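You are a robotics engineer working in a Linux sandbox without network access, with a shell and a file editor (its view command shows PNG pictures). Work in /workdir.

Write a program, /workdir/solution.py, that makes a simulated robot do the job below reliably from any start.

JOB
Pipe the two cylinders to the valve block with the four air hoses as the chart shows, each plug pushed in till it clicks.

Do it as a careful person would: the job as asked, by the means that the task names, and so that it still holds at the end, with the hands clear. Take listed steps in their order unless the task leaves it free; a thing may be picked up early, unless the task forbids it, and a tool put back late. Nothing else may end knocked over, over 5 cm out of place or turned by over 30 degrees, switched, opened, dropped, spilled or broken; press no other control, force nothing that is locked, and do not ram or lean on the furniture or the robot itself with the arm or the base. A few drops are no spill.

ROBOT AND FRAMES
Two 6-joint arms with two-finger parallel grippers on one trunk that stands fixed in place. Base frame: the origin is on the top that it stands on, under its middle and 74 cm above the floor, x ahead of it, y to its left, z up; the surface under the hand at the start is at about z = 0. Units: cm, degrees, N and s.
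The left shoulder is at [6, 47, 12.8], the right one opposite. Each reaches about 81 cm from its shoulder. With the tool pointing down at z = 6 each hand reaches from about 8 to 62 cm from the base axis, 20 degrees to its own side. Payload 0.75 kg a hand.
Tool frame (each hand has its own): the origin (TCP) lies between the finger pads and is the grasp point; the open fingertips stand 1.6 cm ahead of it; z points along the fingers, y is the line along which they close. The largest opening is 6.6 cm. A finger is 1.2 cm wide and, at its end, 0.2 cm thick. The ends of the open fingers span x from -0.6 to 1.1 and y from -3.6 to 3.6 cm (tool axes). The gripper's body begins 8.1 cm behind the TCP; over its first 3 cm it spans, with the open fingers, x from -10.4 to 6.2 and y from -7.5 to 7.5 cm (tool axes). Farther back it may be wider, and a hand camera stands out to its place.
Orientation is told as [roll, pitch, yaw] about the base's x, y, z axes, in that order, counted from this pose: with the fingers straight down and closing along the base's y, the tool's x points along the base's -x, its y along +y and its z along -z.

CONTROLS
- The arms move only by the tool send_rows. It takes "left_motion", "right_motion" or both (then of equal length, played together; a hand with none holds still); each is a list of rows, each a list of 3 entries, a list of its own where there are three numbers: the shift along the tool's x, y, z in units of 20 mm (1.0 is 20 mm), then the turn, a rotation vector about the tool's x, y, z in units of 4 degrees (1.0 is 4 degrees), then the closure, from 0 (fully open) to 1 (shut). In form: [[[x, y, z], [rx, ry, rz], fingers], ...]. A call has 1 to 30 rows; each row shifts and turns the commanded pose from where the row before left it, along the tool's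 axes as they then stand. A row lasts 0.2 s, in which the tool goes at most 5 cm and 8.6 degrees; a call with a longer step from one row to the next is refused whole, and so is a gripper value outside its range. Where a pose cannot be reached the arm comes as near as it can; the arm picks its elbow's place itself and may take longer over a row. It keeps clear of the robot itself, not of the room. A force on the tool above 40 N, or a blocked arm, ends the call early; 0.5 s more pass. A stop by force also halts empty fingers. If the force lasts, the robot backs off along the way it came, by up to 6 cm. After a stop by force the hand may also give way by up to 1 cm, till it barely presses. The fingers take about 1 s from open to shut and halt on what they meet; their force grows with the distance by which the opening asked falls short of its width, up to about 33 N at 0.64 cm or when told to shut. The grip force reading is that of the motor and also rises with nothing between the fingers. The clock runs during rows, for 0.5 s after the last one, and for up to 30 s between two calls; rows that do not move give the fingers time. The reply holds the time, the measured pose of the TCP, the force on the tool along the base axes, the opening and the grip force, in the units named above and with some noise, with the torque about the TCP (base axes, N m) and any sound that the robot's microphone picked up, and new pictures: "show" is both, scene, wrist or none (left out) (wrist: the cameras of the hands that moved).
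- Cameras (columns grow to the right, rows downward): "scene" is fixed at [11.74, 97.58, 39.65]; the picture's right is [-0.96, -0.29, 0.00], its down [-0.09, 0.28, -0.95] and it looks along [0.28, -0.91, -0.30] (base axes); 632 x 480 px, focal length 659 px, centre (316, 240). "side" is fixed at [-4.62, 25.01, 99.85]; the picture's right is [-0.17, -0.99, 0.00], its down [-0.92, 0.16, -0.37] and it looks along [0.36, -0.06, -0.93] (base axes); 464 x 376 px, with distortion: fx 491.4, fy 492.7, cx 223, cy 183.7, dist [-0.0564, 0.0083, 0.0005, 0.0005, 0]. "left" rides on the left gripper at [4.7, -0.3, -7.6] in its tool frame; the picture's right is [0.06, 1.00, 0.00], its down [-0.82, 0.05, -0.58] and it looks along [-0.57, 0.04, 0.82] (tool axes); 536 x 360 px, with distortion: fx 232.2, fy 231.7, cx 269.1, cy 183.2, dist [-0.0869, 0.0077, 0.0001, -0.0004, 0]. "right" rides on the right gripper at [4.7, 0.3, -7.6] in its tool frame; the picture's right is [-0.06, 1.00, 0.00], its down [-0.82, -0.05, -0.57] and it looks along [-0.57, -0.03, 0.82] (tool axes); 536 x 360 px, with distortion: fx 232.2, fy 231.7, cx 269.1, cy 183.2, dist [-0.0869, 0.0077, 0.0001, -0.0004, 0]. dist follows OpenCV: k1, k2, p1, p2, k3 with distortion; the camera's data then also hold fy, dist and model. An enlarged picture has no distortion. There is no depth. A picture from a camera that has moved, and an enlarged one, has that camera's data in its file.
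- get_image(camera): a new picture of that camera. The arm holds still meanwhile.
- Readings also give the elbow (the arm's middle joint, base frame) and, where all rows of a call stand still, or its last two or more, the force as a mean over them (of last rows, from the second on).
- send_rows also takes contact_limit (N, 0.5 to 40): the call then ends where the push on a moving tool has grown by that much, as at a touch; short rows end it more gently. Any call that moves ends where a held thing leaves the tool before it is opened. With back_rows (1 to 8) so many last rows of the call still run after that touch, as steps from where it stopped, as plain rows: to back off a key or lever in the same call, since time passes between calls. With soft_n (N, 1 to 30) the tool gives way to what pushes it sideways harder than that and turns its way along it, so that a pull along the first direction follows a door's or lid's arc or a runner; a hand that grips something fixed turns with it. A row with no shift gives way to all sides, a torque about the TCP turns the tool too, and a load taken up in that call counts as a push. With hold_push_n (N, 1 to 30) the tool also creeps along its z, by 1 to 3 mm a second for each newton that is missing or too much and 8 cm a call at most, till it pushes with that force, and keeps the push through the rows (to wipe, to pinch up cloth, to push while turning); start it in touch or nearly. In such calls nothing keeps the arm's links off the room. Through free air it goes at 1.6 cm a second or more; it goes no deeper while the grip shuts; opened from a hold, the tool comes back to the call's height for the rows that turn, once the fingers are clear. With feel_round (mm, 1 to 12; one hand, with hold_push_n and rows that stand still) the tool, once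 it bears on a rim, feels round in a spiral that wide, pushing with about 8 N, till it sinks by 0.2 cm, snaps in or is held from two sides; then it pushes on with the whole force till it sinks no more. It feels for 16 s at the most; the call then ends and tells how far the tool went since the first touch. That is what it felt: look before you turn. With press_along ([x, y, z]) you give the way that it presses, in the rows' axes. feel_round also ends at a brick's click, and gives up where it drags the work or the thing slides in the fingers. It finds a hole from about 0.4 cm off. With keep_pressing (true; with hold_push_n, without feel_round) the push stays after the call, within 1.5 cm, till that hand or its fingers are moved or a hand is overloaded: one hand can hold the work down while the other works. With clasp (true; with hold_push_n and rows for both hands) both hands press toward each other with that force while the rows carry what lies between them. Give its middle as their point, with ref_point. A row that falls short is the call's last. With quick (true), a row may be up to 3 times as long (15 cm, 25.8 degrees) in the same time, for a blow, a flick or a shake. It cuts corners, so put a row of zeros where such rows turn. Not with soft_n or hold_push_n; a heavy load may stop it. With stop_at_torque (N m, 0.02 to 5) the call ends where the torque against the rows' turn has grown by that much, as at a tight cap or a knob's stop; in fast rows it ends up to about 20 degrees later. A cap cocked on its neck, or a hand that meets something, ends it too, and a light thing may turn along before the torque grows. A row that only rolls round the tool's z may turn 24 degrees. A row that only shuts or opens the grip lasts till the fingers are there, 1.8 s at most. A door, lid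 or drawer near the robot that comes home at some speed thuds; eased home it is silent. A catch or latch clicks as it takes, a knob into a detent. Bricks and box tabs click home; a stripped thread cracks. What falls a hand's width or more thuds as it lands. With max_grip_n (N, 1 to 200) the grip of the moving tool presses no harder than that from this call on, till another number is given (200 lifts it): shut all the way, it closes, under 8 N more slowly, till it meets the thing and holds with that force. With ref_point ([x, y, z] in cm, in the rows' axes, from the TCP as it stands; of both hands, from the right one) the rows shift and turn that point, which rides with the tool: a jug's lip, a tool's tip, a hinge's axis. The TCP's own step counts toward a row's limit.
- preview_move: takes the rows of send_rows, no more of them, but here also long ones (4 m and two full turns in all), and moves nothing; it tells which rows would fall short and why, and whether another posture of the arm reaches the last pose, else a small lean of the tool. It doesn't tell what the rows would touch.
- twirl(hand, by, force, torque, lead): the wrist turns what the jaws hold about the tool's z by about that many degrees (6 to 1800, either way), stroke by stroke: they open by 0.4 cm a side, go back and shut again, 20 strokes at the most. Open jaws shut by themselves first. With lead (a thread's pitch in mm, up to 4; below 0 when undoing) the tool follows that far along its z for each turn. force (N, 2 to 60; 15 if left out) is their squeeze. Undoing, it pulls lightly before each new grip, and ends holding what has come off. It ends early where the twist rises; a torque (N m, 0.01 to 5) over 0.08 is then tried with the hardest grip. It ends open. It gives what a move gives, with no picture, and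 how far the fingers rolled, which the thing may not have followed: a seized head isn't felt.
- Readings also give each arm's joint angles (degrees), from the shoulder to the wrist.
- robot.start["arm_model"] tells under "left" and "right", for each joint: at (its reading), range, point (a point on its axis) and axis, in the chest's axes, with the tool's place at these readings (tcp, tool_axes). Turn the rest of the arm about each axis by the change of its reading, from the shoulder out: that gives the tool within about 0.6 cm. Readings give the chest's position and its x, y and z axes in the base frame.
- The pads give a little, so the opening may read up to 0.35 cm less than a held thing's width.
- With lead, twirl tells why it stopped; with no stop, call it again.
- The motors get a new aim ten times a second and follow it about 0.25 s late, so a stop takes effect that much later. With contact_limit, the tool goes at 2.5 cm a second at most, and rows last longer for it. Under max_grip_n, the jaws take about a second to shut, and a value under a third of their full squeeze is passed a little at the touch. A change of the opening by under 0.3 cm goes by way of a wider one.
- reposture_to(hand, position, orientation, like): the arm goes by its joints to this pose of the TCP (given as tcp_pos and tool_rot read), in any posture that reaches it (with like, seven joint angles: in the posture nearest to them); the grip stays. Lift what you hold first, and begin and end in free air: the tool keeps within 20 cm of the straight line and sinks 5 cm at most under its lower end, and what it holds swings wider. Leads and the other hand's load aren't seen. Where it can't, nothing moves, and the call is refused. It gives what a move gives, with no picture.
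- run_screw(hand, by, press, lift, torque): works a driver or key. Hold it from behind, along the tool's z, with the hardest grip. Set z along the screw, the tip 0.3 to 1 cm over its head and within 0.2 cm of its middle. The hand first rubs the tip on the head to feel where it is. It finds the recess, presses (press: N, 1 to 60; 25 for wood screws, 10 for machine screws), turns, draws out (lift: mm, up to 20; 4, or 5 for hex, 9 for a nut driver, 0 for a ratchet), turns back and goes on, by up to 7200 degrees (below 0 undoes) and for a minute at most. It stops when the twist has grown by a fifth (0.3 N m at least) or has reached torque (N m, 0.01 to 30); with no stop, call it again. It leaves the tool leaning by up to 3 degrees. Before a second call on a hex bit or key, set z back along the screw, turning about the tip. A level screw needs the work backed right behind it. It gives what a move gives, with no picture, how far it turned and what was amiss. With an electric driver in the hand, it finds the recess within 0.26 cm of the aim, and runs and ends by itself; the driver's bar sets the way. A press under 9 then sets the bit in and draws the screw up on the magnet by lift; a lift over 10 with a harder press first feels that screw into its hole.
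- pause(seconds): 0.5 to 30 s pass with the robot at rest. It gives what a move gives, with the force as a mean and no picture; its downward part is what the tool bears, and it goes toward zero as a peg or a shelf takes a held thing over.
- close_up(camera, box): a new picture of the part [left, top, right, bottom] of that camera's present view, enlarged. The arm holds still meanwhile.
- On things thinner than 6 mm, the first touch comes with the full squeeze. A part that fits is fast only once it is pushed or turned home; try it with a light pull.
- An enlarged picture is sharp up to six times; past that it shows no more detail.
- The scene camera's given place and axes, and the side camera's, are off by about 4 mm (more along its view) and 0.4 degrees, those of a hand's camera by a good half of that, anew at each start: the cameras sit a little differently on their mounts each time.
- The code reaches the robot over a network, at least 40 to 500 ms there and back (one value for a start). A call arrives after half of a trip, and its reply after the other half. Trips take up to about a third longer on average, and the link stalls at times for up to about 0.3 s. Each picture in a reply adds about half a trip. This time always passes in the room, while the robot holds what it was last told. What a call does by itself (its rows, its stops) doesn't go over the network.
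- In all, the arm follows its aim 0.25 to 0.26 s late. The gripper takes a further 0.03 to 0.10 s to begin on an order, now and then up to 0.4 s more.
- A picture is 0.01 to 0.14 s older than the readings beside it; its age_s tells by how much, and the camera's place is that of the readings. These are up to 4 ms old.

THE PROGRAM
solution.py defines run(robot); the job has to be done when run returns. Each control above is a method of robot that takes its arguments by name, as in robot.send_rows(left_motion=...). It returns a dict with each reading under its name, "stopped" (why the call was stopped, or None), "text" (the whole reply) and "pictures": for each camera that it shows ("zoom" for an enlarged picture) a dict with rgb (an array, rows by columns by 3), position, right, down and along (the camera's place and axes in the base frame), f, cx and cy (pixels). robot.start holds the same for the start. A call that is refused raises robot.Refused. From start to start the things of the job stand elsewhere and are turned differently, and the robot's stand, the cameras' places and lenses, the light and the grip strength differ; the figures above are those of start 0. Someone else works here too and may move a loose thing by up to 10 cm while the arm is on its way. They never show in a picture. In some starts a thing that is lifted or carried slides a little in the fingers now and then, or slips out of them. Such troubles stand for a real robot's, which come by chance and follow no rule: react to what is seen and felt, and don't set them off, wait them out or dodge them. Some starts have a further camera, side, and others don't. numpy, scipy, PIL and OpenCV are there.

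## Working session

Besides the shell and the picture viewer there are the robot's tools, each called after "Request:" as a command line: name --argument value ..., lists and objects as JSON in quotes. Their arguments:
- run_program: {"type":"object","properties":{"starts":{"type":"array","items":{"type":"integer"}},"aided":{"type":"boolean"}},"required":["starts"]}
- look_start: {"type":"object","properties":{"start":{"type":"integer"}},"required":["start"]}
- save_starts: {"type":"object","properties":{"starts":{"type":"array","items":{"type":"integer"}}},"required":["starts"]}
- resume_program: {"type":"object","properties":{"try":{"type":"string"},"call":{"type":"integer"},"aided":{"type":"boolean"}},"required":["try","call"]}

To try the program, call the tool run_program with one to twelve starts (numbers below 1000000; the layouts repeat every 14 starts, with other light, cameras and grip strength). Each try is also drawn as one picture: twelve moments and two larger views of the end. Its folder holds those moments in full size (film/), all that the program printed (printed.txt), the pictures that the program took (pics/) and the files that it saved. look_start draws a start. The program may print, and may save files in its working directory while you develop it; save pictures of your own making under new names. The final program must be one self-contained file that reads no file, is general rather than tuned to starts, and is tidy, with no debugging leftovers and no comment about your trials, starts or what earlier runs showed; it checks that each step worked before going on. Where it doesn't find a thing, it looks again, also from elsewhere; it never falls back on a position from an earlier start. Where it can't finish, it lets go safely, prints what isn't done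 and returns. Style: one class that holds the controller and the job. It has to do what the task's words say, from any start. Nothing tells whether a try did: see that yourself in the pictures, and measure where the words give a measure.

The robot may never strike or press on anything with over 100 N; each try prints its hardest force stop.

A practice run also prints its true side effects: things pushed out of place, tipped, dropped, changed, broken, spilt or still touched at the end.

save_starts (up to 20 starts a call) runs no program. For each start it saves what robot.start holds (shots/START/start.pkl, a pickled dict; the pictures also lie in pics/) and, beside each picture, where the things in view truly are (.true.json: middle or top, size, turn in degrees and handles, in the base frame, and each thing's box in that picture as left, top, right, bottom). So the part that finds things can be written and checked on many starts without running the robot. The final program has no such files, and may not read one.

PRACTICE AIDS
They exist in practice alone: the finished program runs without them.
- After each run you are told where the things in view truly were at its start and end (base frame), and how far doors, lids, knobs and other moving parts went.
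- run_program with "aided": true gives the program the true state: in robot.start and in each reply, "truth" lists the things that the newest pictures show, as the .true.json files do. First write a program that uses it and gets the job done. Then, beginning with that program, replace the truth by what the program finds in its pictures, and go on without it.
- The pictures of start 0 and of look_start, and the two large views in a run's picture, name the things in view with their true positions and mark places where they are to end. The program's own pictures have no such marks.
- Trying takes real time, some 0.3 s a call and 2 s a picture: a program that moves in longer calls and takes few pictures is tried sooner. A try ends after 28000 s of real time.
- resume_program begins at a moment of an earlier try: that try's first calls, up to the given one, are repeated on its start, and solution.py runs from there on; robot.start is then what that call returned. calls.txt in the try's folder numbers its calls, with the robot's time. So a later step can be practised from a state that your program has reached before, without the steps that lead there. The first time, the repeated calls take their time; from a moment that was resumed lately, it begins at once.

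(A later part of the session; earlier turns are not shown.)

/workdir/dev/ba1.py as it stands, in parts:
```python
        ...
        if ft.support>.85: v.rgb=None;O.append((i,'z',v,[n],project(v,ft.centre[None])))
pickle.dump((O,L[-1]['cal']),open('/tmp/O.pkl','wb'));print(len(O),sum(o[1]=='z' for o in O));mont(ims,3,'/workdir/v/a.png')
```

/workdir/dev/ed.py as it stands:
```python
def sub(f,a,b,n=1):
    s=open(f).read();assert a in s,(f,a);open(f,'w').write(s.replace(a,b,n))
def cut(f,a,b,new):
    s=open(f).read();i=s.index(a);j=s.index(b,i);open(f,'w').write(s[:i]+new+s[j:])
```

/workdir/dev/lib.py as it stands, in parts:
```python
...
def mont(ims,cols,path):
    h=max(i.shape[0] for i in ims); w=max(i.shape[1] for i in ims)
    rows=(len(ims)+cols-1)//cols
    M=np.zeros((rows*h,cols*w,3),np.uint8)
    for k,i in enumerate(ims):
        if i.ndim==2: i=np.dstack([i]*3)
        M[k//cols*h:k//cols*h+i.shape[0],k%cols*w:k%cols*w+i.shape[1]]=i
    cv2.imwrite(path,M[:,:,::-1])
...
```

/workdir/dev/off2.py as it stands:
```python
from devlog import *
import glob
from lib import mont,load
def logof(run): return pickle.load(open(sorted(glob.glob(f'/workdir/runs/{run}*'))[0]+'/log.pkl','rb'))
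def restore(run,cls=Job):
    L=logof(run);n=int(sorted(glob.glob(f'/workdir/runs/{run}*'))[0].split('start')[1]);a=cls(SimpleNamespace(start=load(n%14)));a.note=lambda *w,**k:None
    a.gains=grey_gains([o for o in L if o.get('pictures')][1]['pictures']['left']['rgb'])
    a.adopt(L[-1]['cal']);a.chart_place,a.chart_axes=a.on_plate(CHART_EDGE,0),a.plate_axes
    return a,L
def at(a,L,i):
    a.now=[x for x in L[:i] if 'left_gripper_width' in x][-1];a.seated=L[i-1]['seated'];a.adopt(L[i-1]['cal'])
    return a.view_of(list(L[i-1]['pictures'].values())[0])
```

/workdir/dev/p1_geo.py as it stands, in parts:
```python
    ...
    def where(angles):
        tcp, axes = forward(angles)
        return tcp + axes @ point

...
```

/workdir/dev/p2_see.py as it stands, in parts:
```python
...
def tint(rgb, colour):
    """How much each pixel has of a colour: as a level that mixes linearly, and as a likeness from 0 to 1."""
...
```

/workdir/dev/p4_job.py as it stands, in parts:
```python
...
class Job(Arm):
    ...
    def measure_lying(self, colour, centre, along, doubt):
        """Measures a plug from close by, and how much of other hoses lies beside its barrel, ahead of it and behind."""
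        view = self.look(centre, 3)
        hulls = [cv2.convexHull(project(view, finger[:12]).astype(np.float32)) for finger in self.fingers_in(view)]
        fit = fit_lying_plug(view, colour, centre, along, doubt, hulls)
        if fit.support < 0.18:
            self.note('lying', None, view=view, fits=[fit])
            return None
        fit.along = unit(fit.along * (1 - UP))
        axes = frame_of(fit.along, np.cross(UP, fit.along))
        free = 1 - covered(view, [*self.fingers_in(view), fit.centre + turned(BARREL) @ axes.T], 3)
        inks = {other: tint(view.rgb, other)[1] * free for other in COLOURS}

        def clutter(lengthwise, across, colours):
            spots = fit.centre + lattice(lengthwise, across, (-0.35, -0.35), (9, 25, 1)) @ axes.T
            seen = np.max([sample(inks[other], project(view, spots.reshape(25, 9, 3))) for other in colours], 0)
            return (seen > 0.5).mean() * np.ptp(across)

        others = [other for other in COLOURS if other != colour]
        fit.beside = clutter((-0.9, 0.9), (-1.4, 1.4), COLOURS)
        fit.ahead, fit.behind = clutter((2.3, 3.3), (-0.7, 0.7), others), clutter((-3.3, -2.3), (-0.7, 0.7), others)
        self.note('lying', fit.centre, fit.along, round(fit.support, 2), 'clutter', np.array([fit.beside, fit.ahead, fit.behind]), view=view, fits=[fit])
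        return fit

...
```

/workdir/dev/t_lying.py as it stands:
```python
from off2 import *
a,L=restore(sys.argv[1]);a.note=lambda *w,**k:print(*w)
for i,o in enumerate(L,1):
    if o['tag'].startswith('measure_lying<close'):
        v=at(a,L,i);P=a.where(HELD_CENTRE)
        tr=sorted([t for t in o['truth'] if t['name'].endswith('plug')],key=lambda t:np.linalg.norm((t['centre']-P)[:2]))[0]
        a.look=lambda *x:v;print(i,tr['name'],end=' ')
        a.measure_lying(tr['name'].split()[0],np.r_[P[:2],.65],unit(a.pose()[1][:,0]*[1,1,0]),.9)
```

View /workdir/start0/pics/000_scene.png

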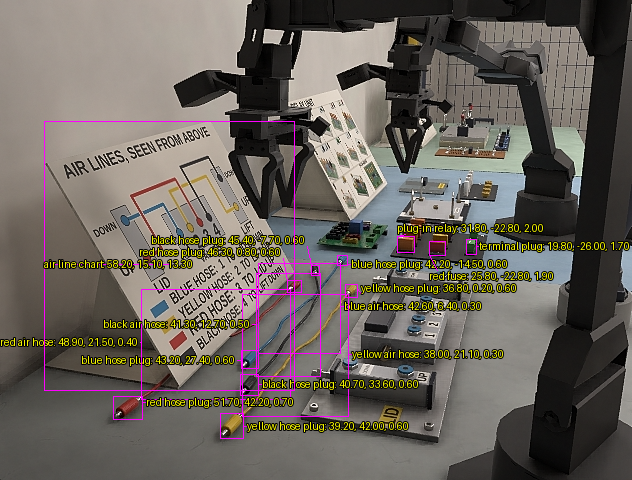

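```bash
cd /workdir/dev; cat > t_lying2.py <<'EOF'
from off2 import *
ims=[]
for run in sys.argv[1:]:
  a,L=restore(run)
  for i,o in enumerate(L,1):
    if o['tag'].startswith('measure_lying<close'):
        v=at(a,L,i);P=a.where(HELD_CENTRE)
        tr=sorted([t for t in o['truth'] if t['name'].endswith('plug')],key=lambda t:np.linalg.norm((t['centre']-P)[:2]))[0]
        im=np.clip(v.rgb,0,255).astype(np.uint8).copy()
        m=np.zeros_like(im)
        for c,col in zip(COLOURS,((255,255,255),(0,100,255),(255,0,0),(255,255,0))):
            m[tint(v.rgb,c)[1]>.5]=col
        cv2.putText(im,f'{run} {i} {tr["name"]}',(3,15),0,.55,(255,0,255),2)
        ims+= [im,m]
print(len(ims));mont(ims[:24],6,'/workdir/v/a.png')
EOF
python t_lying2.py 015 014
```

```text
52
```

View /workdir/v/a.png

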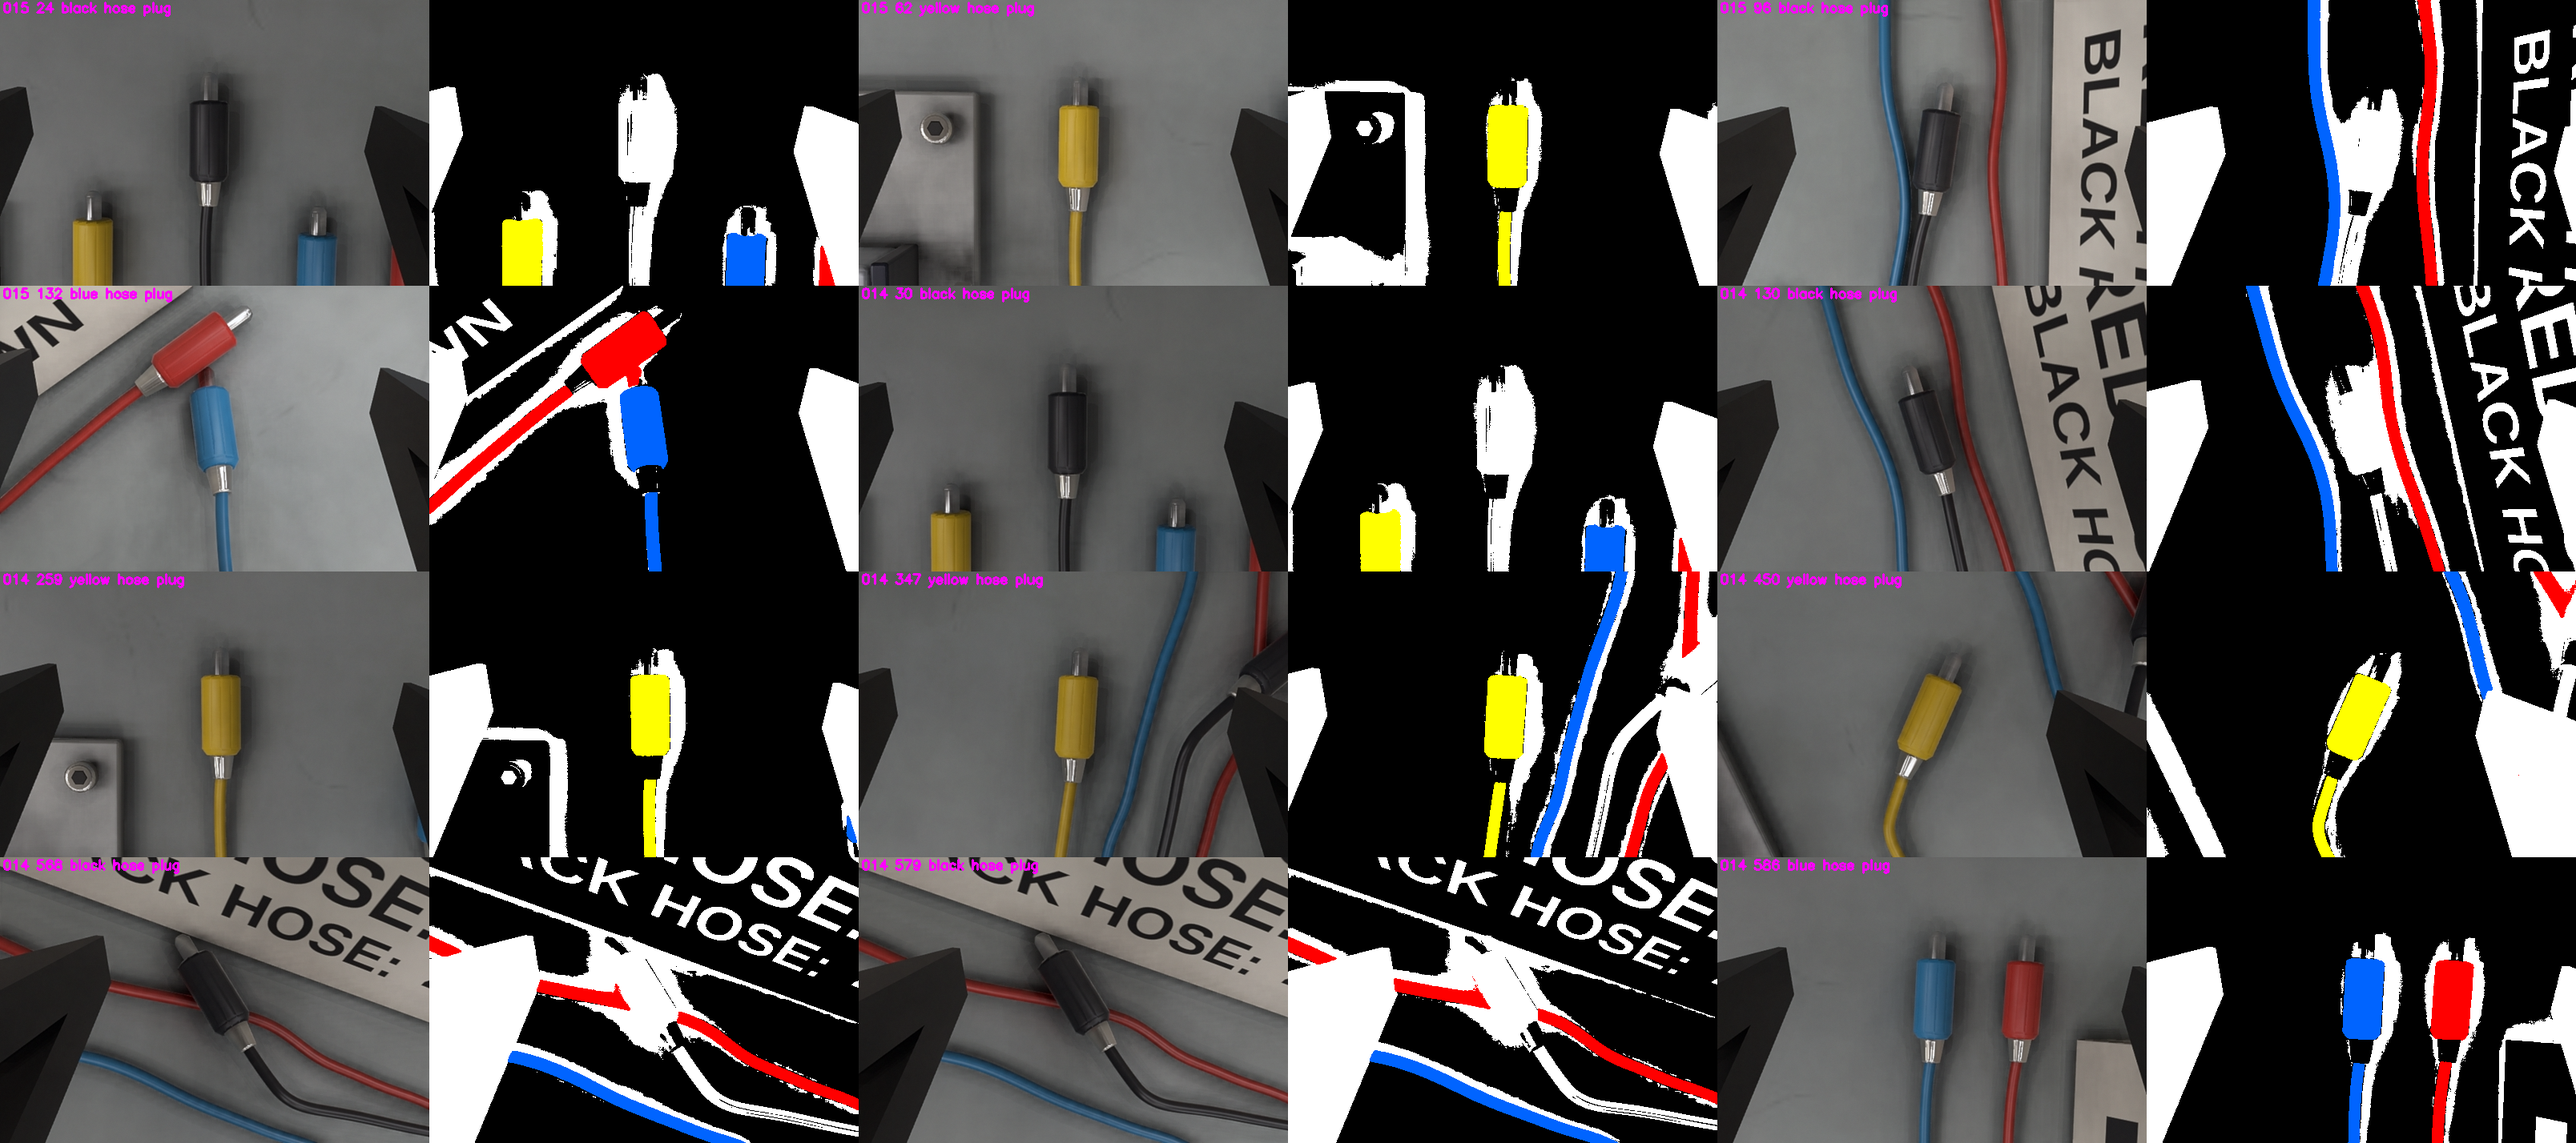

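```bash
cd /workdir/dev; python - <<'EOF'
from ed import *
sub('p4_job.py',"inks = {other: tint(view.rgb, other)[1] * free for other in COLOURS}","inks = {other: tint(view.rgb, other)[1] * free for other in COLOURS[1:]}")
sub('p4_job.py',"others = [other for other in COLOURS if other != colour]","others = [other for other in inks if other != colour]")
sub('p4_job.py',"fit.beside = clutter((-0.9, 0.9), (-1.4, 1.4), COLOURS)","fit.beside = clutter((-0.9, 0.9), (-1.4, 1.4), others)")
EOF
python t_lying.py 015; python t_lying.py 014
```

```text
24 black hose plug lying [44.6  40.37  0.42] [-0.01  1.   -0.  ] 0.56 clutter [0. 0. 0.]
62 yellow hose plug lying [40.84 36.44  0.47] [0. 1. 0.] 1.0 clutter [0. 0. 0.]
96 black hose plug lying [49.29 24.06  0.37] [-0.18  0.98  0.  ] 0.33 clutter [0.16 0.24 0.  ]
132 blue hose plug lying [49.74 -4.79  0.92] [ 0.89 -0.46 -0.  ] 0.87 clutter [0.   1.32 0.  ]
30 black hose plug lying [44.52 40.39  0.47] [-0.01  1.   -0.  ] 0.57 clutter [0. 0. 0.]
130 black hose plug lying [50.81 23.82  0.88] [ 0.07  1.   -0.  ] 0.33 clutter [0.25 0.09 0.  ]
259 yellow hose plug lying [40.79 39.03  0.53] [-0.03  1.    0.  ] 1.0 clutter [0. 0. 0.]
347 yellow hose plug lying [45.94 17.06  0.41] [-0.09  1.   -0.  ] 1.0 clutter [0. 0. 0.]
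450 yellow hose plug lying [44.34 19.7   0.39] [ 0.75  0.66 -0.  ] 1.0 clutter [0. 0. 0.]
568 black hose plug lying None
579 black hose plug lying None
586 blue hose plug lying [48.47 36.21  0.43] [0.03 1.   0.  ] 1.0 clutter [0. 0. 0.]
684 blue hose plug lying [37.28 45.97  0.57] [-0.4   0.92  0.  ] 1.0 clutter [0. 0. 0.]
768 blue hose plug lying [49.39 38.26  0.4 ] [ 0.97  0.23 -0.  ] 1.0 clutter [0. 0. 0.]
884 red hose plug lying [49.98 36.21  0.49] [-0.15  0.99  0.  ] 0.99 clutter [0.22 0.42 0.  ]
977 red hose plug lying [47.98 29.85  0.4 ] [ 0.47  0.88 -0.  ] 1.0 clutter [0. 0. 0.]
998 red hose plug lying [46.6  34.24  0.45] [ 0.99  0.16 -0.  ] 1.0 clutter [0.02 0.2  0.  ]
1100 yellow hose plug lying [40.63 25.88  0.4 ] [ 0.62  0.78 -0.  ] 0.45 clutter [0.27 0.   0.42]
1194 yellow hose plug lying [42.04 45.99  0.39] [ 0.99 -0.12 -0.  ] 1.0 clutter [0.   1.01 0.  ]
1285 yellow hose plug lying [41.44 45.97  0.43] [ 0.93 -0.37 -0.  ] 1.0 clutter [0.   0.73 0.  ]
1388 red hose plug lying [44.56 45.94  0.49] [ 0.64  0.77 -0.  ] 1.0 clutter [0. 0. 0.]
1477 red hose plug lying [51.74 40.01  0.32] [ 0.95 -0.32 -0.  ] 1.0 clutter [0. 0. 0.]
1566 red hose plug lying [37.13 50.25  0.57] [-0.99  0.16  0.  ] 1.0 clutter [0.   0.   0.38]
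1651 blue hose plug lying [46.4  26.17  0.46] [ 0.63 -0.78 -0.  ] 0.96 clutter [0. 0. 0.]
1747 blue hose plug lying [41.21 30.92  0.65] [ 0.48  0.88 -0.  ] 0.94 clutter [0.01 0.56 0.18]
1830 blue hose plug lying [40.99 25.86  0.97] [-0.34 -0.94 -0.  ] 0.67 clutter [0.   0.   0.22]
```

```bash
cd /workdir/dev; cat lay.py; cat lib.py | head -60; python lay.py 2>&1 | head -80
```

```text
from lib import *
import sys
def things(n):
    T=[]
    for f in sorted(glob.glob(f'/workdir/shots/{n}/pics/*.true.json')):
        j=json.load(open(f)); T+=j if isinstance(j,list) else j['things']
    return T
if __name__=='__main__':
    T=things(0);seen=set()
    for t in T:
        if t['name'] not in seen: seen.add(t['name']);print({k:v for k,v in t.items() if k not in('box',)})
    ims=[]
    for n in range(14):
        im=load(n)['pictures']['scene']['rgb'][200:470,20:460].copy();cv2.putText(im,str(n),(3,20),0,.7,(255,0,255),2);ims.append(im)
    mont(ims,4,'/workdir/v/a.png')
import numpy as np, cv2, pickle, json, glob
from scipy.spatial.transform import Rotation as Rot
from scipy.optimize import least_squares
np.set_printoptions(precision=2,suppress=True,linewidth=160)
R0=np.diag([-1.,1,-1])
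def rmat(rpy): return Rot.from_euler('xyz',rpy,degrees=True).as_matrix()@R0
def rpy(R): return Rot.from_matrix(R@R0).as_euler('xyz',degrees=True)
def rv(v): return Rot.from_rotvec(v).as_matrix()
def unit(v): v=np.asarray(v,float); return v/np.linalg.norm(v)
class Cam:
    def __init__(s,p):
        s.rgb=p.get('rgb'); s.t=np.array(p['position'],float)
        M=np.array([p['right'],p['down'],p['along']],float).T
        u,_,vt=np.linalg.svd(M); s.R=u@vt
        s.f=np.array([p['f'],p.get('fy',p['f'])]); s.c=np.array([p['cx'],p['cy']],float)
        s.d=np.array(p.get('dist',[0]*5),float)
    def dist(s,n):
        x,y=n[...,0],n[...,1]; r=x*x+y*y; k1,k2,p1,p2,k3=s.d
        g=1+r*(k1+r*(k2+r*k3))
        return np.stack([x*g+2*p1*x*y+p2*(r+2*x*x),y*g+p1*(r+2*y*y)+2*p2*x*y],-1)
    def proj(s,P,R=None,t=None):
        q=(np.asarray(P,float)-(s.t if t is None else t))@(s.R if R is None else R)
        return s.dist(q[...,:2]/q[...,2:])*s.f+s.c
    def ray(s,uv):
        m=(np.asarray(uv,float)-s.c)/s.f; n=m.copy()
        for _ in range(15): n=n+(m-s.dist(n))
        d=np.concatenate([n,np.ones(n.shape[:-1]+(1,))],-1)@s.R.T
        return d/np.linalg.norm(d,axis=-1,keepdims=True)
    def onz(s,uv,z):
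        d=s.ray(uv); return s.t+d*((z-s.t[2])/d[...,2:])
def loadpic(path):
    p=json.load(open(path+'.json')); p['rgb']=cv2.imread(path+'.png')[:,:,::-1].copy(); return p
def load(s): return pickle.load(open(f'/workdir/shots/{s}/start.pkl','rb'))
def mont(ims,cols,path):
    h=max(i.shape[0] for i in ims); w=max(i.shape[1] for i in ims)
    rows=(len(ims)+cols-1)//cols
    M=np.zeros((rows*h,cols*w,3),np.uint8)
    for k,i in enumerate(ims):
        if i.ndim==2: i=np.dstack([i]*3)
        M[k//cols*h:k//cols*h+i.shape[0],k%cols*w:k%cols*w+i.shape[1]]=i
    cv2.imwrite(path,M[:,:,::-1])
def ortho(c,z,x0=10,x1=60,y0=-25,y1=55,s=8):
    X,Y=np.meshgrid(np.arange(x1,x0,-1/s),np.arange(y1,y0,-1/s),indexing='ij')
    uv=c.proj(np.stack([X,Y,np.full_like(X,z)],-1)).astype(np.float32)
    return cv2.remap(c.rgb,uv[...,0],uv[...,1],cv2.INTER_LINEAR)
{'name': 'blue air hose', 'centre': [42.6, 6.4, 0.3], 'corners': [[42.2, -12.6, 0.6], [42.2, -12.6, 0.6], [43.2, 25.4, 0.6], [43.2, 25.4, 0.6]], 'top_z': 0.6}
{'name': 'blue hose plug', 'centre': [43.2, 27.4, 0.6], 'size': [1.3, 1.3, 4.4], 'yaw': 179.0, 'tilt': 90, 'foot_top_z': [-0.1, 1.4]}
{'name': 'yellow air hose', 'centre': [38.0, 21.1, 0.3], 'corners': [[36.9, 2.1, 0.6], [36.9, 2.1, 0.6], [39.0, 40.1, 0.6], [39.0, 40.1, 0.6]], 'top_z': 0.6}
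{'name': 'yellow hose plug', 'centre': [39.2, 42.0, 0.6], 'size': [1.3, 1.3, 4.4], 'yaw': -4.0, 'tilt': 90, 'foot_top_z': [-0.1, 1.4]}
{'name': 'red air hose', 'centre': [48.9, 21.5, 0.4], 'corners': [[46.5, 2.8, 0.6], [46.5, 2.8, 0.6], [51.5, 40.3, 0.7], [51.5, 40.3, 0.7]], 'top_z': 0.7}
{'name': 'red hose plug', 'centre': [51.7, 42.2, 0.7], 'size': [1.3, 1.3, 4.4], 'yaw': -12.0, 'tilt': 89, 'foot_top_z': [-0.1, 1.4]}
{'name': 'black air hose', 'centre': [41.3, 12.7, 0.5], 'corners': [[40.7, 31.6, 0.6], [44.7, -5.8, 0.6], [44.7, -5.8, 0.6], [40.7, 31.6, 0.6]], 'top_z': 1.0}
{'name': 'black hose plug', 'centre': [40.7, 33.6, 0.6], 'size': [1.3, 1.3, 4.4], 'yaw': -180.0, 'tilt': 90, 'foot_top_z': [-0.3, 1.6]}
{'name': 'air line chart', 'centre': [58.2, 15.1, 13.3], 'size': [42.0, 19.3, 26.5], 'yaw': -90.0, 'tilt': 0, 'foot_top_z': [0.0, 26.5]}
{'name': 'plug-in relay', 'centre': [31.8, -22.8, 2.0], 'size': [1.3, 2.9, 3.0], 'yaw': -90.0, 'tilt': 0, 'foot_top_z': [0.5, 3.5]}
{'name': 'red fuse', 'centre': [25.8, -22.8, 1.9], 'size': [0.9, 2.9, 2.7], 'yaw': -90.0, 'tilt': 0, 'foot_top_z': [0.5, 3.2]}
{'name': 'terminal plug', 'centre': [19.8, -26.0, 1.7], 'size': [3.2, 1.5, 2.4], 'yaw': -90.0, 'tilt': 0, 'foot_top_z': [0.5, 2.9]}
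```

Request:
run_program --starts '[7]' --aided true

```text
start 7: the program ran to its end; ended at 567 s after 445 calls; force stops 0; side effects: none; picture: runs/016_start7/film.png
truly, at the start (base frame, cm): blue air hose middle [48.4, 15.0, 0.3]; blue hose plug middle [48.5, 36.0, 0.6], turned -180.0 degrees; blue hose plug middle [48.5, -6.0, 0.6], turned 0.0 degrees; yellow air hose middle [41.0, 15.4, 0.3]; yellow hose plug middle [41.0, 36.4, 0.6], turned 0.0 degrees; yellow hose plug middle [40.8, -5.6, 0.6], turned 180.0 degrees; red air hose middle [51.8, 15.0, 0.3]; red hose plug middle [51.7, 36.0, 0.6], turned 0.0 degrees; red hose plug middle [51.7, -6.0, 0.6], turned 180.0 degrees; black air hose middle [44.9, 19.3, 0.3]; black hose plug middle [44.8, 40.3, 0.7], turned -180.0 degrees; black hose plug middle [45.1, -1.7, 0.7], turned 0.0 degrees; red fuse middle [30.8, -22.8, 1.9], turned -90.0 degrees; plug-in relay middle [36.8, -22.8, 2.0], turned -90.0 degrees; terminal plug middle [24.8, -26.0, 1.7], turned -90.0 degrees; yellow fuse middle [30.8, -27.6, 1.9], turned -90.0 degrees
truly, at the end (base frame, cm): blue air hose middle [36.0, 22.0, 7.2]; blue hose plug middle [28.2, 20.4, 5.9], turned -29.0 degrees; blue hose plug middle [34.0, 31.5, 5.9], turned 18.0 degrees; yellow air hose middle [34.4, 5.9, 10.2]; yellow hose plug middle [27.6, -1.6, 5.9], turned -18.0 degrees; yellow hose plug middle [28.3, 16.7, 5.9], turned 118.0 degrees; red air hose middle [31.8, 18.9, 8.6]; red hose plug middle [28.3, 13.2, 5.9], turned -125.0 degrees; red hose plug middle [27.6, 31.5, 5.9], turned -5.0 degrees; black air hose middle [38.0, 3.5, 9.9]; black hose plug middle [33.9, -1.6, 5.9], turned -36.0 degrees; black hose plug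 middle [28.3, 9.5, 5.9], turned 104.0 degrees; power converter middle [30.8, -37.2, 1.8], turned -90.0 degrees; terminal plug middle [24.8, -34.0, 1.7], turned -90.0 degrees; logic card middle [30.8, -32.4, 2.3], turned -90.0 degrees; plug-in relay middle [36.8, -37.2, 2.0], turned -90.0 degrees
 -0.04  0.  ]
420 take<fetch 536.4 [11.39 29.21  1.88] F [-4.8, 1.2, 2.0] w 1.17  
421 take<fetch 537.7 [11.35 29.31  8.5 ] F [0.8, 0.5, -3.5] w 1.17  
422 PIC check_hold<take ('blue', array([11.3, 30.1,  7.4]), 83)  
    > held [0.09 0.   0.26] 57.6 0.5 0.64
    > entry LID DOWN (0.0, -100)
423 insert<connect 542.3 [ 6.25 19.54 17.1 ] F [1.2, 0.2, 1.1] w 1.17  
424 PIC check_hold<insert ('blue', array([ 6. , 18.3, 16.2]), 0)  
    > held [ 0.1  -0.    0.21] 56.8 0.3 0.46
    > entry LID DOWN (0.0, -100)
425 insert<connect 544.3 [ 5.69 17.52  9.84] F [0.3, 1.6, 1.5] w 1.17  
426 PIC sight_port<insert ('blue', array([ 5.4, 16.4,  8.9]), 1)  
    > held [ 0.11 -0.    0.2 ] 56.7 0.6 0.53
    > port [ 0.04  0.01 -0.02] 0.93 tip [-0.15 -0.09  2.06] tilt [  0.22  -0.47 -57.  ]
427 creep<insert 545.8 [ 6.07 17.54  8.44] F [-2.8, 0.0, 1.4] w 1.17  
428 PIC sight_port<insert ('blue', array([ 5.8, 16.4,  7.5]), 2)  
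    > held [ 0.11 -0.    0.21] 57.0 0.4 0.59
    > port [ 0.06 -0.01 -0.02] 1.0 tip [ 0.07 -0.06  0.66] tilt [ -2.35  -0.35 -56.95]
429 creep<insert 547.3 [ 6.1  17.62  8.11] F [-3.5, -0.2, 0.4] w 1.17  
    > aim [0.07 0.01 0.34]
430 enter<insert 548.2 [ 6.05 17.64  7.42] F [-4.0, 0.8, 4.7] w 1.17  
    > sunk [-0.06  0.02 -0.34]
431 press<insert 549.1 [ 6.16 17.66  7.19] F [-5.4, 1.8, 10.5] w 1.17  
432 press<insert 550.0 [ 6.2  17.58  7.01] F [-7.8, 3.1, 15.3] w 1.18  
433 press<insert 551.0 [ 6.2  17.56  6.7 ] F [-10.3, 2.9, 17.4] w 1.18  ['heard: snap']
    > RESULT LID DOWN True [-0.05 -0.11 -1.01] [-0.23  1.01 -0.32 -0.7  -0.94 -0.22]
434 relax<insert 552.0 [ 6.2  17.58  6.71] F [-4.2, 2.1, 3.6] w 1.18  
435 PIC insert<connect ('blue', array([ 5.8, 16.4,  5.9]), 8)  
436 insert<connect 553.4 [ 6.21 17.57  6.71] F [-1.5, 1.3, 0.8] w 2.41  
437 insert<connect 554.7 [ 7.14 20.84  8.45] F [-0.1, 0.1, -3.7] w 2.41  
438 PIC insert<connect ('blue', array([ 5.7, 16.5,  5.9]), 4)  
439 insert<connect 556.3 [ 6.84 20.97 17.58] F [-0.3, 0.5, -3.0] w 2.41  
440 run<go 561.3 [-0.78  7.84 25.62] F [-2.7, 2.5, -3.4] w 6.62  
441 PIC run<go ('blue', array([-0.1,  5.4,  5.9]), 3)  
442 run<go 563.9 [-10.11   6.08  24.04] F [-0.1, -3.3, 2.1] w 6.62  
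443 PIC run<go ('blue', array([-0.1,  5.4,  5.9]), 3)  
444 run<go 567.0 [ 8.49  0.03 23.51] F [-6.2, 6.1, -3.7] w 6.62  
445 PIC run<go ('yellow', array([0. , 1.7, 5.9]), 4)  
DONE {'LIFT DOWN': 'black', 'LIFT UP': 'yellow', '4': 'black', '1': 'blue', '3': 'red', '2': 'yellow', 'LID UP': 'red', 'LID DOWN': 'blue'} 0
```

View /workdir/runs/016_start7/film.png

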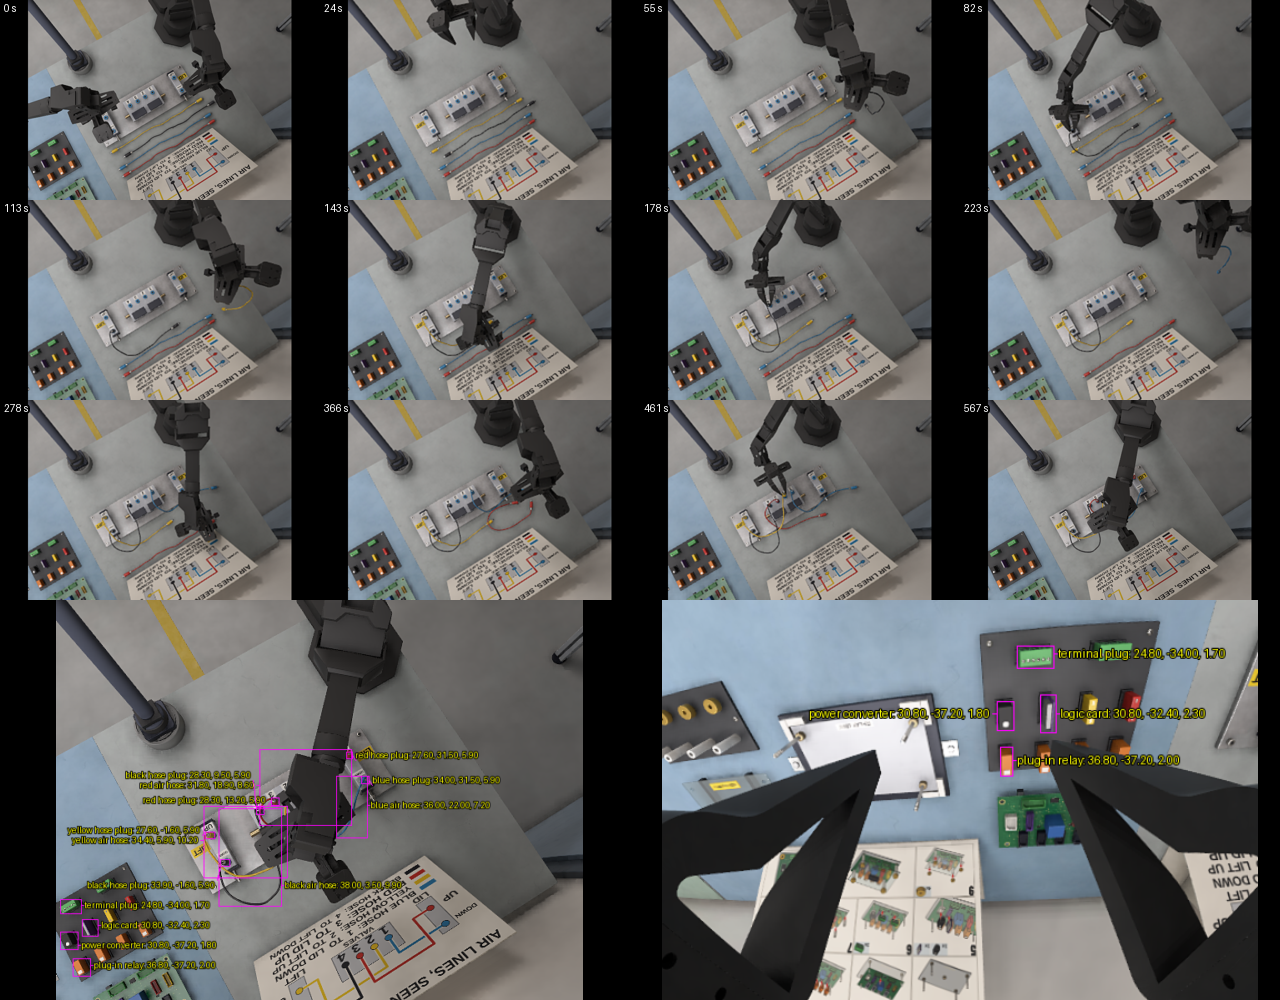

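```bash
cd /workdir; grep -E "TROUBLE|RESULT|FELT|plug |near|lying|grasp|entry|leg|aim|calibrated|chart" runs/016_start7/printed.txt | cut -c1-170
```

```text
    > calibrated 6 0.2 [ 0.22  0.07 -0.76  0.41  2.14  0.43  0.34 -0.27  0.05 -0.01  0.04 28.2  15.09  0.23]
18 read_chart<run 27.7 [ 2.05  3.11 24.92] F [0.2, -1.1, 2.3] w 6.58  
19 PIC read_chart<run ('yellow', array([12.7, 21.4,  0.6]), 90)  
    > chart [ 0.75 -0.4   1.6 ] 0.78
    > plug 1.13 [16.36 25.39  0.65] 96 0.0
    > plug 0.67 [ 16.67 -16.85   0.65] -80 0.0
    > plug 0.51 [ 3.19 53.93  0.65] -112 0.0
    > near 1.08 [44.79 40.59  0.65] [-0.1   0.99  0.  ]
24 PIC measure_lying<close_in ('black', array([16.5, 25.3,  0.7]), 90)  
    > lying [44.64 40.38  0.45] [-0.01  1.   -0.  ] 0.54 clutter [0. 0. 0.]
    > grasp 0.0 0 60
26 PIC measure_lying<take ('black', array([16.5, 25.3,  0.7]), 90)  
    > lying [44.64 40.37  0.45] [-0.01  1.   -0.  ] 0.56 clutter [0. 0. 0.]
    > entry LIFT DOWN (0.5122689744769258, -30)
    > entry LIFT DOWN (0.5176265480975571, -30)
    > aim [ 0.04 -0.04  0.48]
    > RESULT LIFT DOWN True [ 0.25 -0.17 -1.  ] [ 0.6   2.53  1.59  3.36 -0.88 -1.69]
    > plug 1.17 [12.62 21.3   0.65] 88 0.0
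    > near 1.18 [40.71 36.46  0.65] [0.03 1.   0.  ]
70 PIC measure_lying<close_in ('yellow', array([12.7, 21.4,  0.6]), 90)  
    > lying [40.87 36.45  0.45] [ 0.  1. -0.] 1.0 clutter [0. 0. 0.]
    > grasp 0.0 0 60
72 PIC measure_lying<take ('yellow', array([12.7, 21.4,  0.6]), 90)  
    > lying [40.88 36.45  0.51] [ 0.  1. -0.] 1.0 clutter [0. 0. 0.]
    > entry LIFT UP (0.32597294140931715, -25)
    > entry LIFT UP (0.3379706135003654, -25)
    > aim [ 0.05 -0.11  0.48]
    > RESULT LIFT UP True [ 0.1  -0.07 -0.98] [ 0.11  1.75  0.29  0.89 -0.79  0.26]
    > plug 1.13 [16.64  6.85  0.65] 88 0.0
    > plug 0.51 [ 8.2  17.12  0.65] -8 None
    > near 1.04 [45.07 21.8   0.65] [0.03 1.   0.  ]
104 PIC measure_lying<close_in ('black', array([16.8,  6.9,  0.6]), 90)  
    > lying [44.96 21.94  0.46] [-0.09  1.   -0.  ] 0.53 clutter [0. 0. 0.]
    > grasp 0.0 0 60
106 PIC measure_lying<take ('black', array([16.8,  6.9,  0.6]), 90)  
    > lying [44.99 21.94  0.44] [-0.09  1.   -0.  ] 0.52 clutter [0. 0. 0.]
    > entry 4 (0.09175255843453345, -25)
    > entry 4 (0.042174297400823346, -25)
    > aim [ 0.01 -0.05  0.47]
    > RESULT 4 False [ 0.39 -0.21 -1.06] [ 1.28  3.21  1.36  1.52 -0.81  1.06]
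    > entry 4 (0.7423011446551006, -25)
    > aim [ 0.02 -0.04  0.25]
    > RESULT 4 True [ 0.1  -0.06 -0.97] [ 0.01  1.7   0.11  0.36 -0.25  0.65]
    > plug 1.18 [20.63 21.06  0.65] 88 0.0
    > plug 0.52 [19.98 17.54  0.65] -112 0.8
    > near 1.18 [48.9  36.16  0.65] [0.03 1.   0.  ]
161 PIC measure_lying<close_in ('blue', array([20.8, 21.1,  0.7]), 90)  
    > lying [48.92 36.17  0.43] [ 0.06  1.   -0.  ] 1.0 clutter [0. 0. 0.]
    > grasp 0.0 0 60
163 PIC measure_lying<take ('blue', array([20.8, 21.1,  0.7]), 90)  
    > lying [48.92 36.19  0.49] [ 0.06  1.   -0.  ] 1.0 clutter [0. 0. 0.]
    > entry 1 (0.38029460834816725, -25)
    > entry 1 (0.19037529707297973, -25)
    > aim [ 0.08 -0.07  0.41]
    > RESULT 1 False [ 0.35 -0.15 -1.07] [ 1.2   2.47  1.01  1.01 -1.67  0.72]
    > entry 1 (1.2660034854827824, -20)
    > aim [ 0.01 -0.02  0.24]
    > FELT [ 0.18 -0.07 -0.74]
    > RESULT 1 True [ 0.19 -0.07 -0.99] [ 0.3   0.9   0.16  0.04 -0.93  0.11]
    > plug 1.22 [23.23 20.93  0.65] 88 1.2
    > plug 0.62 [23.5   8.45  0.65] -96 2.0
    > plug 0.6 [22.83  0.46  0.65] 80 0.8
    > plug 0.55 [22.9  17.42  0.65] -112 2.0
    > near 1.25 [51.44 36.06  0.65] [0.03 1.   0.  ]
215 PIC measure_lying<close_in ('red', array([23.4, 21. ,  0.6]), 90)  
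    > lying [51.51 36.1   0.45] [-0.01  1.    0.  ] 1.0 clutter [0. 0. 0.]
    > grasp 2.0 -12 60
217 PIC measure_lying<take ('red', array([23.4, 21. ,  0.6]), 90)  
    > lying [51.53 36.1   0.51] [-0.01  1.    0.  ] 1.0 clutter [0. 0. 0.]
    > entry 3 (0.16336174086877686, -25)
    > entry 3 (0.0, -25)
    > aim [ 0.01 -0.12  0.39]
    > RESULT 3 False [ 0.17 -0.08 -1.63] [ 0.99  2.39  1.19  1.44 -0.77  0.23]
    > entry 3 (1.3539454964872786, -15)
    > aim [ 0.02 -0.06  0.26]
    > RESULT 3 False [ 0.19 -0.12 -0.69] [ 0.32  2.38  0.36 -0.07 -2.02  0.18]
    > entry 3 (1.7941499500066986, -15)
    > aim [ 0.04 -0.12  0.3 ]
    > RESULT 3 False [ 0.11 -0.09 -0.53] [ 0.18  2.19  0.14 -0.03 -1.88 -0.04]
    > TROUBLE the plug did not click into 3
    > plug 1.17 [12.5  19.18  0.65] 64 2.9
    > plug 1.16 [16.84 24.76  0.65] 144 2.2
    > plug 0.67 [19.71 22.19  0.65] -40 0.0
    > plug 0.66 [14.51  4.13  0.65] -32 1.5
    > near 1.17 [45.11 39.91  0.65] [-0.81  0.59  0.  ]
293 PIC measure_lying<close_in ('red', array([17. , 24.8,  0.7]), 90)  
    > lying [45.15 39.95  0.49] [-0.82  0.57 -0.  ] 1.0 clutter [0. 0. 0.]
    > grasp 3.0 -22 65
295 PIC measure_lying<take ('red', array([17. , 24.8,  0.7]), 90)  
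    > lying [45.15 39.93  0.54] [-0.82  0.57  0.  ] 0.99 clutter [0. 0. 0.]
    > entry 3 (0.38079255029312115, -25)
    > entry 3 (0.4142498565098979, -25)
    > aim [ 0.   -0.05  0.3 ]
    > FELT [ 0.09 -0.08 -0.81]
    > RESULT 3 True [ 0.07 -0.08 -0.98] [-0.02  1.17 -0.01  0.3  -0.71 -0.04]
    > plug 1.11 [14.1   5.25  0.65] 96 0.0
    > near 1.23 [42.4  20.41  0.65] [-0.1   0.99  0.  ]
331 PIC measure_lying<close_in ('yellow', array([14.3,  5.4,  0.7]), 90)  
    > lying [42.46 20.45  0.49] [-0.11  0.99  0.  ] 1.0 clutter [0.37 0.42 0.  ]
    > near 1.18 [42.57 20.63  0.65] [-0.1   0.99  0.  ]
342 PIC measure_lying<close_in ('yellow', array([14.4,  5.6,  0.7]), 90)  
    > lying [42.58 20.68  0.55] [-0.12  0.99 -0.  ] 1.0 clutter [0.02 0.14 0.  ]
    > grasp 0.0 0 60
344 PIC measure_lying<take ('yellow', array([14.4,  5.6,  0.7]), 90)  
    > lying [42.62 20.66  0.57] [-0.12  0.99  0.  ] 1.0 clutter [0.   0.13 0.  ]
    > entry 2 (0.5152095572848655, 0)
    > entry 2 (0.5249137043364263, 0)
    > aim [-0.04 -0.09  0.41]
    > RESULT 2 True [-0.06  0.02 -0.97] [-0.44  1.34 -0.24  0.52 -0.43  0.27]
    > plug 1.19 [14.44 12.03  0.65] 72 0.0
    > plug 0.52 [11.84  2.12  0.65] -112 0.0
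    > plug 0.52 [11.33 -4.44  0.65] 48 3.8
    > plug 0.51 [13.15  8.52  0.65] -128 0.0
    > near 1.18 [42.57 27.07  0.65] [0.31 0.95 0.  ]
378 PIC measure_lying<close_in ('red', array([14.5, 12. ,  0.7]), 90)  
    > lying [42.67 27.06  0.48] [0.26 0.97 0.  ] 1.0 clutter [0. 0. 0.]
    > grasp 0.0 0 60
380 PIC measure_lying<take ('red', array([14.5, 12. ,  0.7]), 90)  
    > lying [42.69 27.07  0.54] [ 0.26  0.97 -0.  ] 1.0 clutter [0. 0. 0.]
    > entry LID UP (0.0, -100)
    > entry LID UP (0.0, -100)
    > aim [0.18 0.01 0.37]
    > RESULT LID UP True [-0.11 -0.06 -0.99] [ 0.26  1.   -0.32 -0.21 -1.25 -0.43]
    > plug 1.14 [11.32 30.09  0.65] 72 2.7
    > plug 0.52 [ 9.87 27.06  0.65] -128 0.0
    > near 1.2 [39.36 44.95  0.65] [0.31 0.95 0.  ]
413 PIC measure_lying<close_in ('blue', array([11.4, 30. ,  0.8]), 80)  
    > lying [39.45 45.03  0.83] [ 0.31  0.95 -0.  ] 0.99 clutter [0. 0. 0.]
    > grasp 2.3 12 65
415 PIC measure_lying<take ('blue', array([11.4, 30. ,  0.8]), 80)  
    > lying [39.48 45.03  0.83] [ 0.31  0.95 -0.  ] 0.98 clutter [0. 0. 0.]
    > entry LID DOWN (0.0, -100)
    > entry LID DOWN (0.0, -100)
    > aim [0.07 0.01 0.34]
    > RESULT LID DOWN True [-0.05 -0.11 -1.01] [-0.23  1.01 -0.32 -0.7  -0.94 -0.22]
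```

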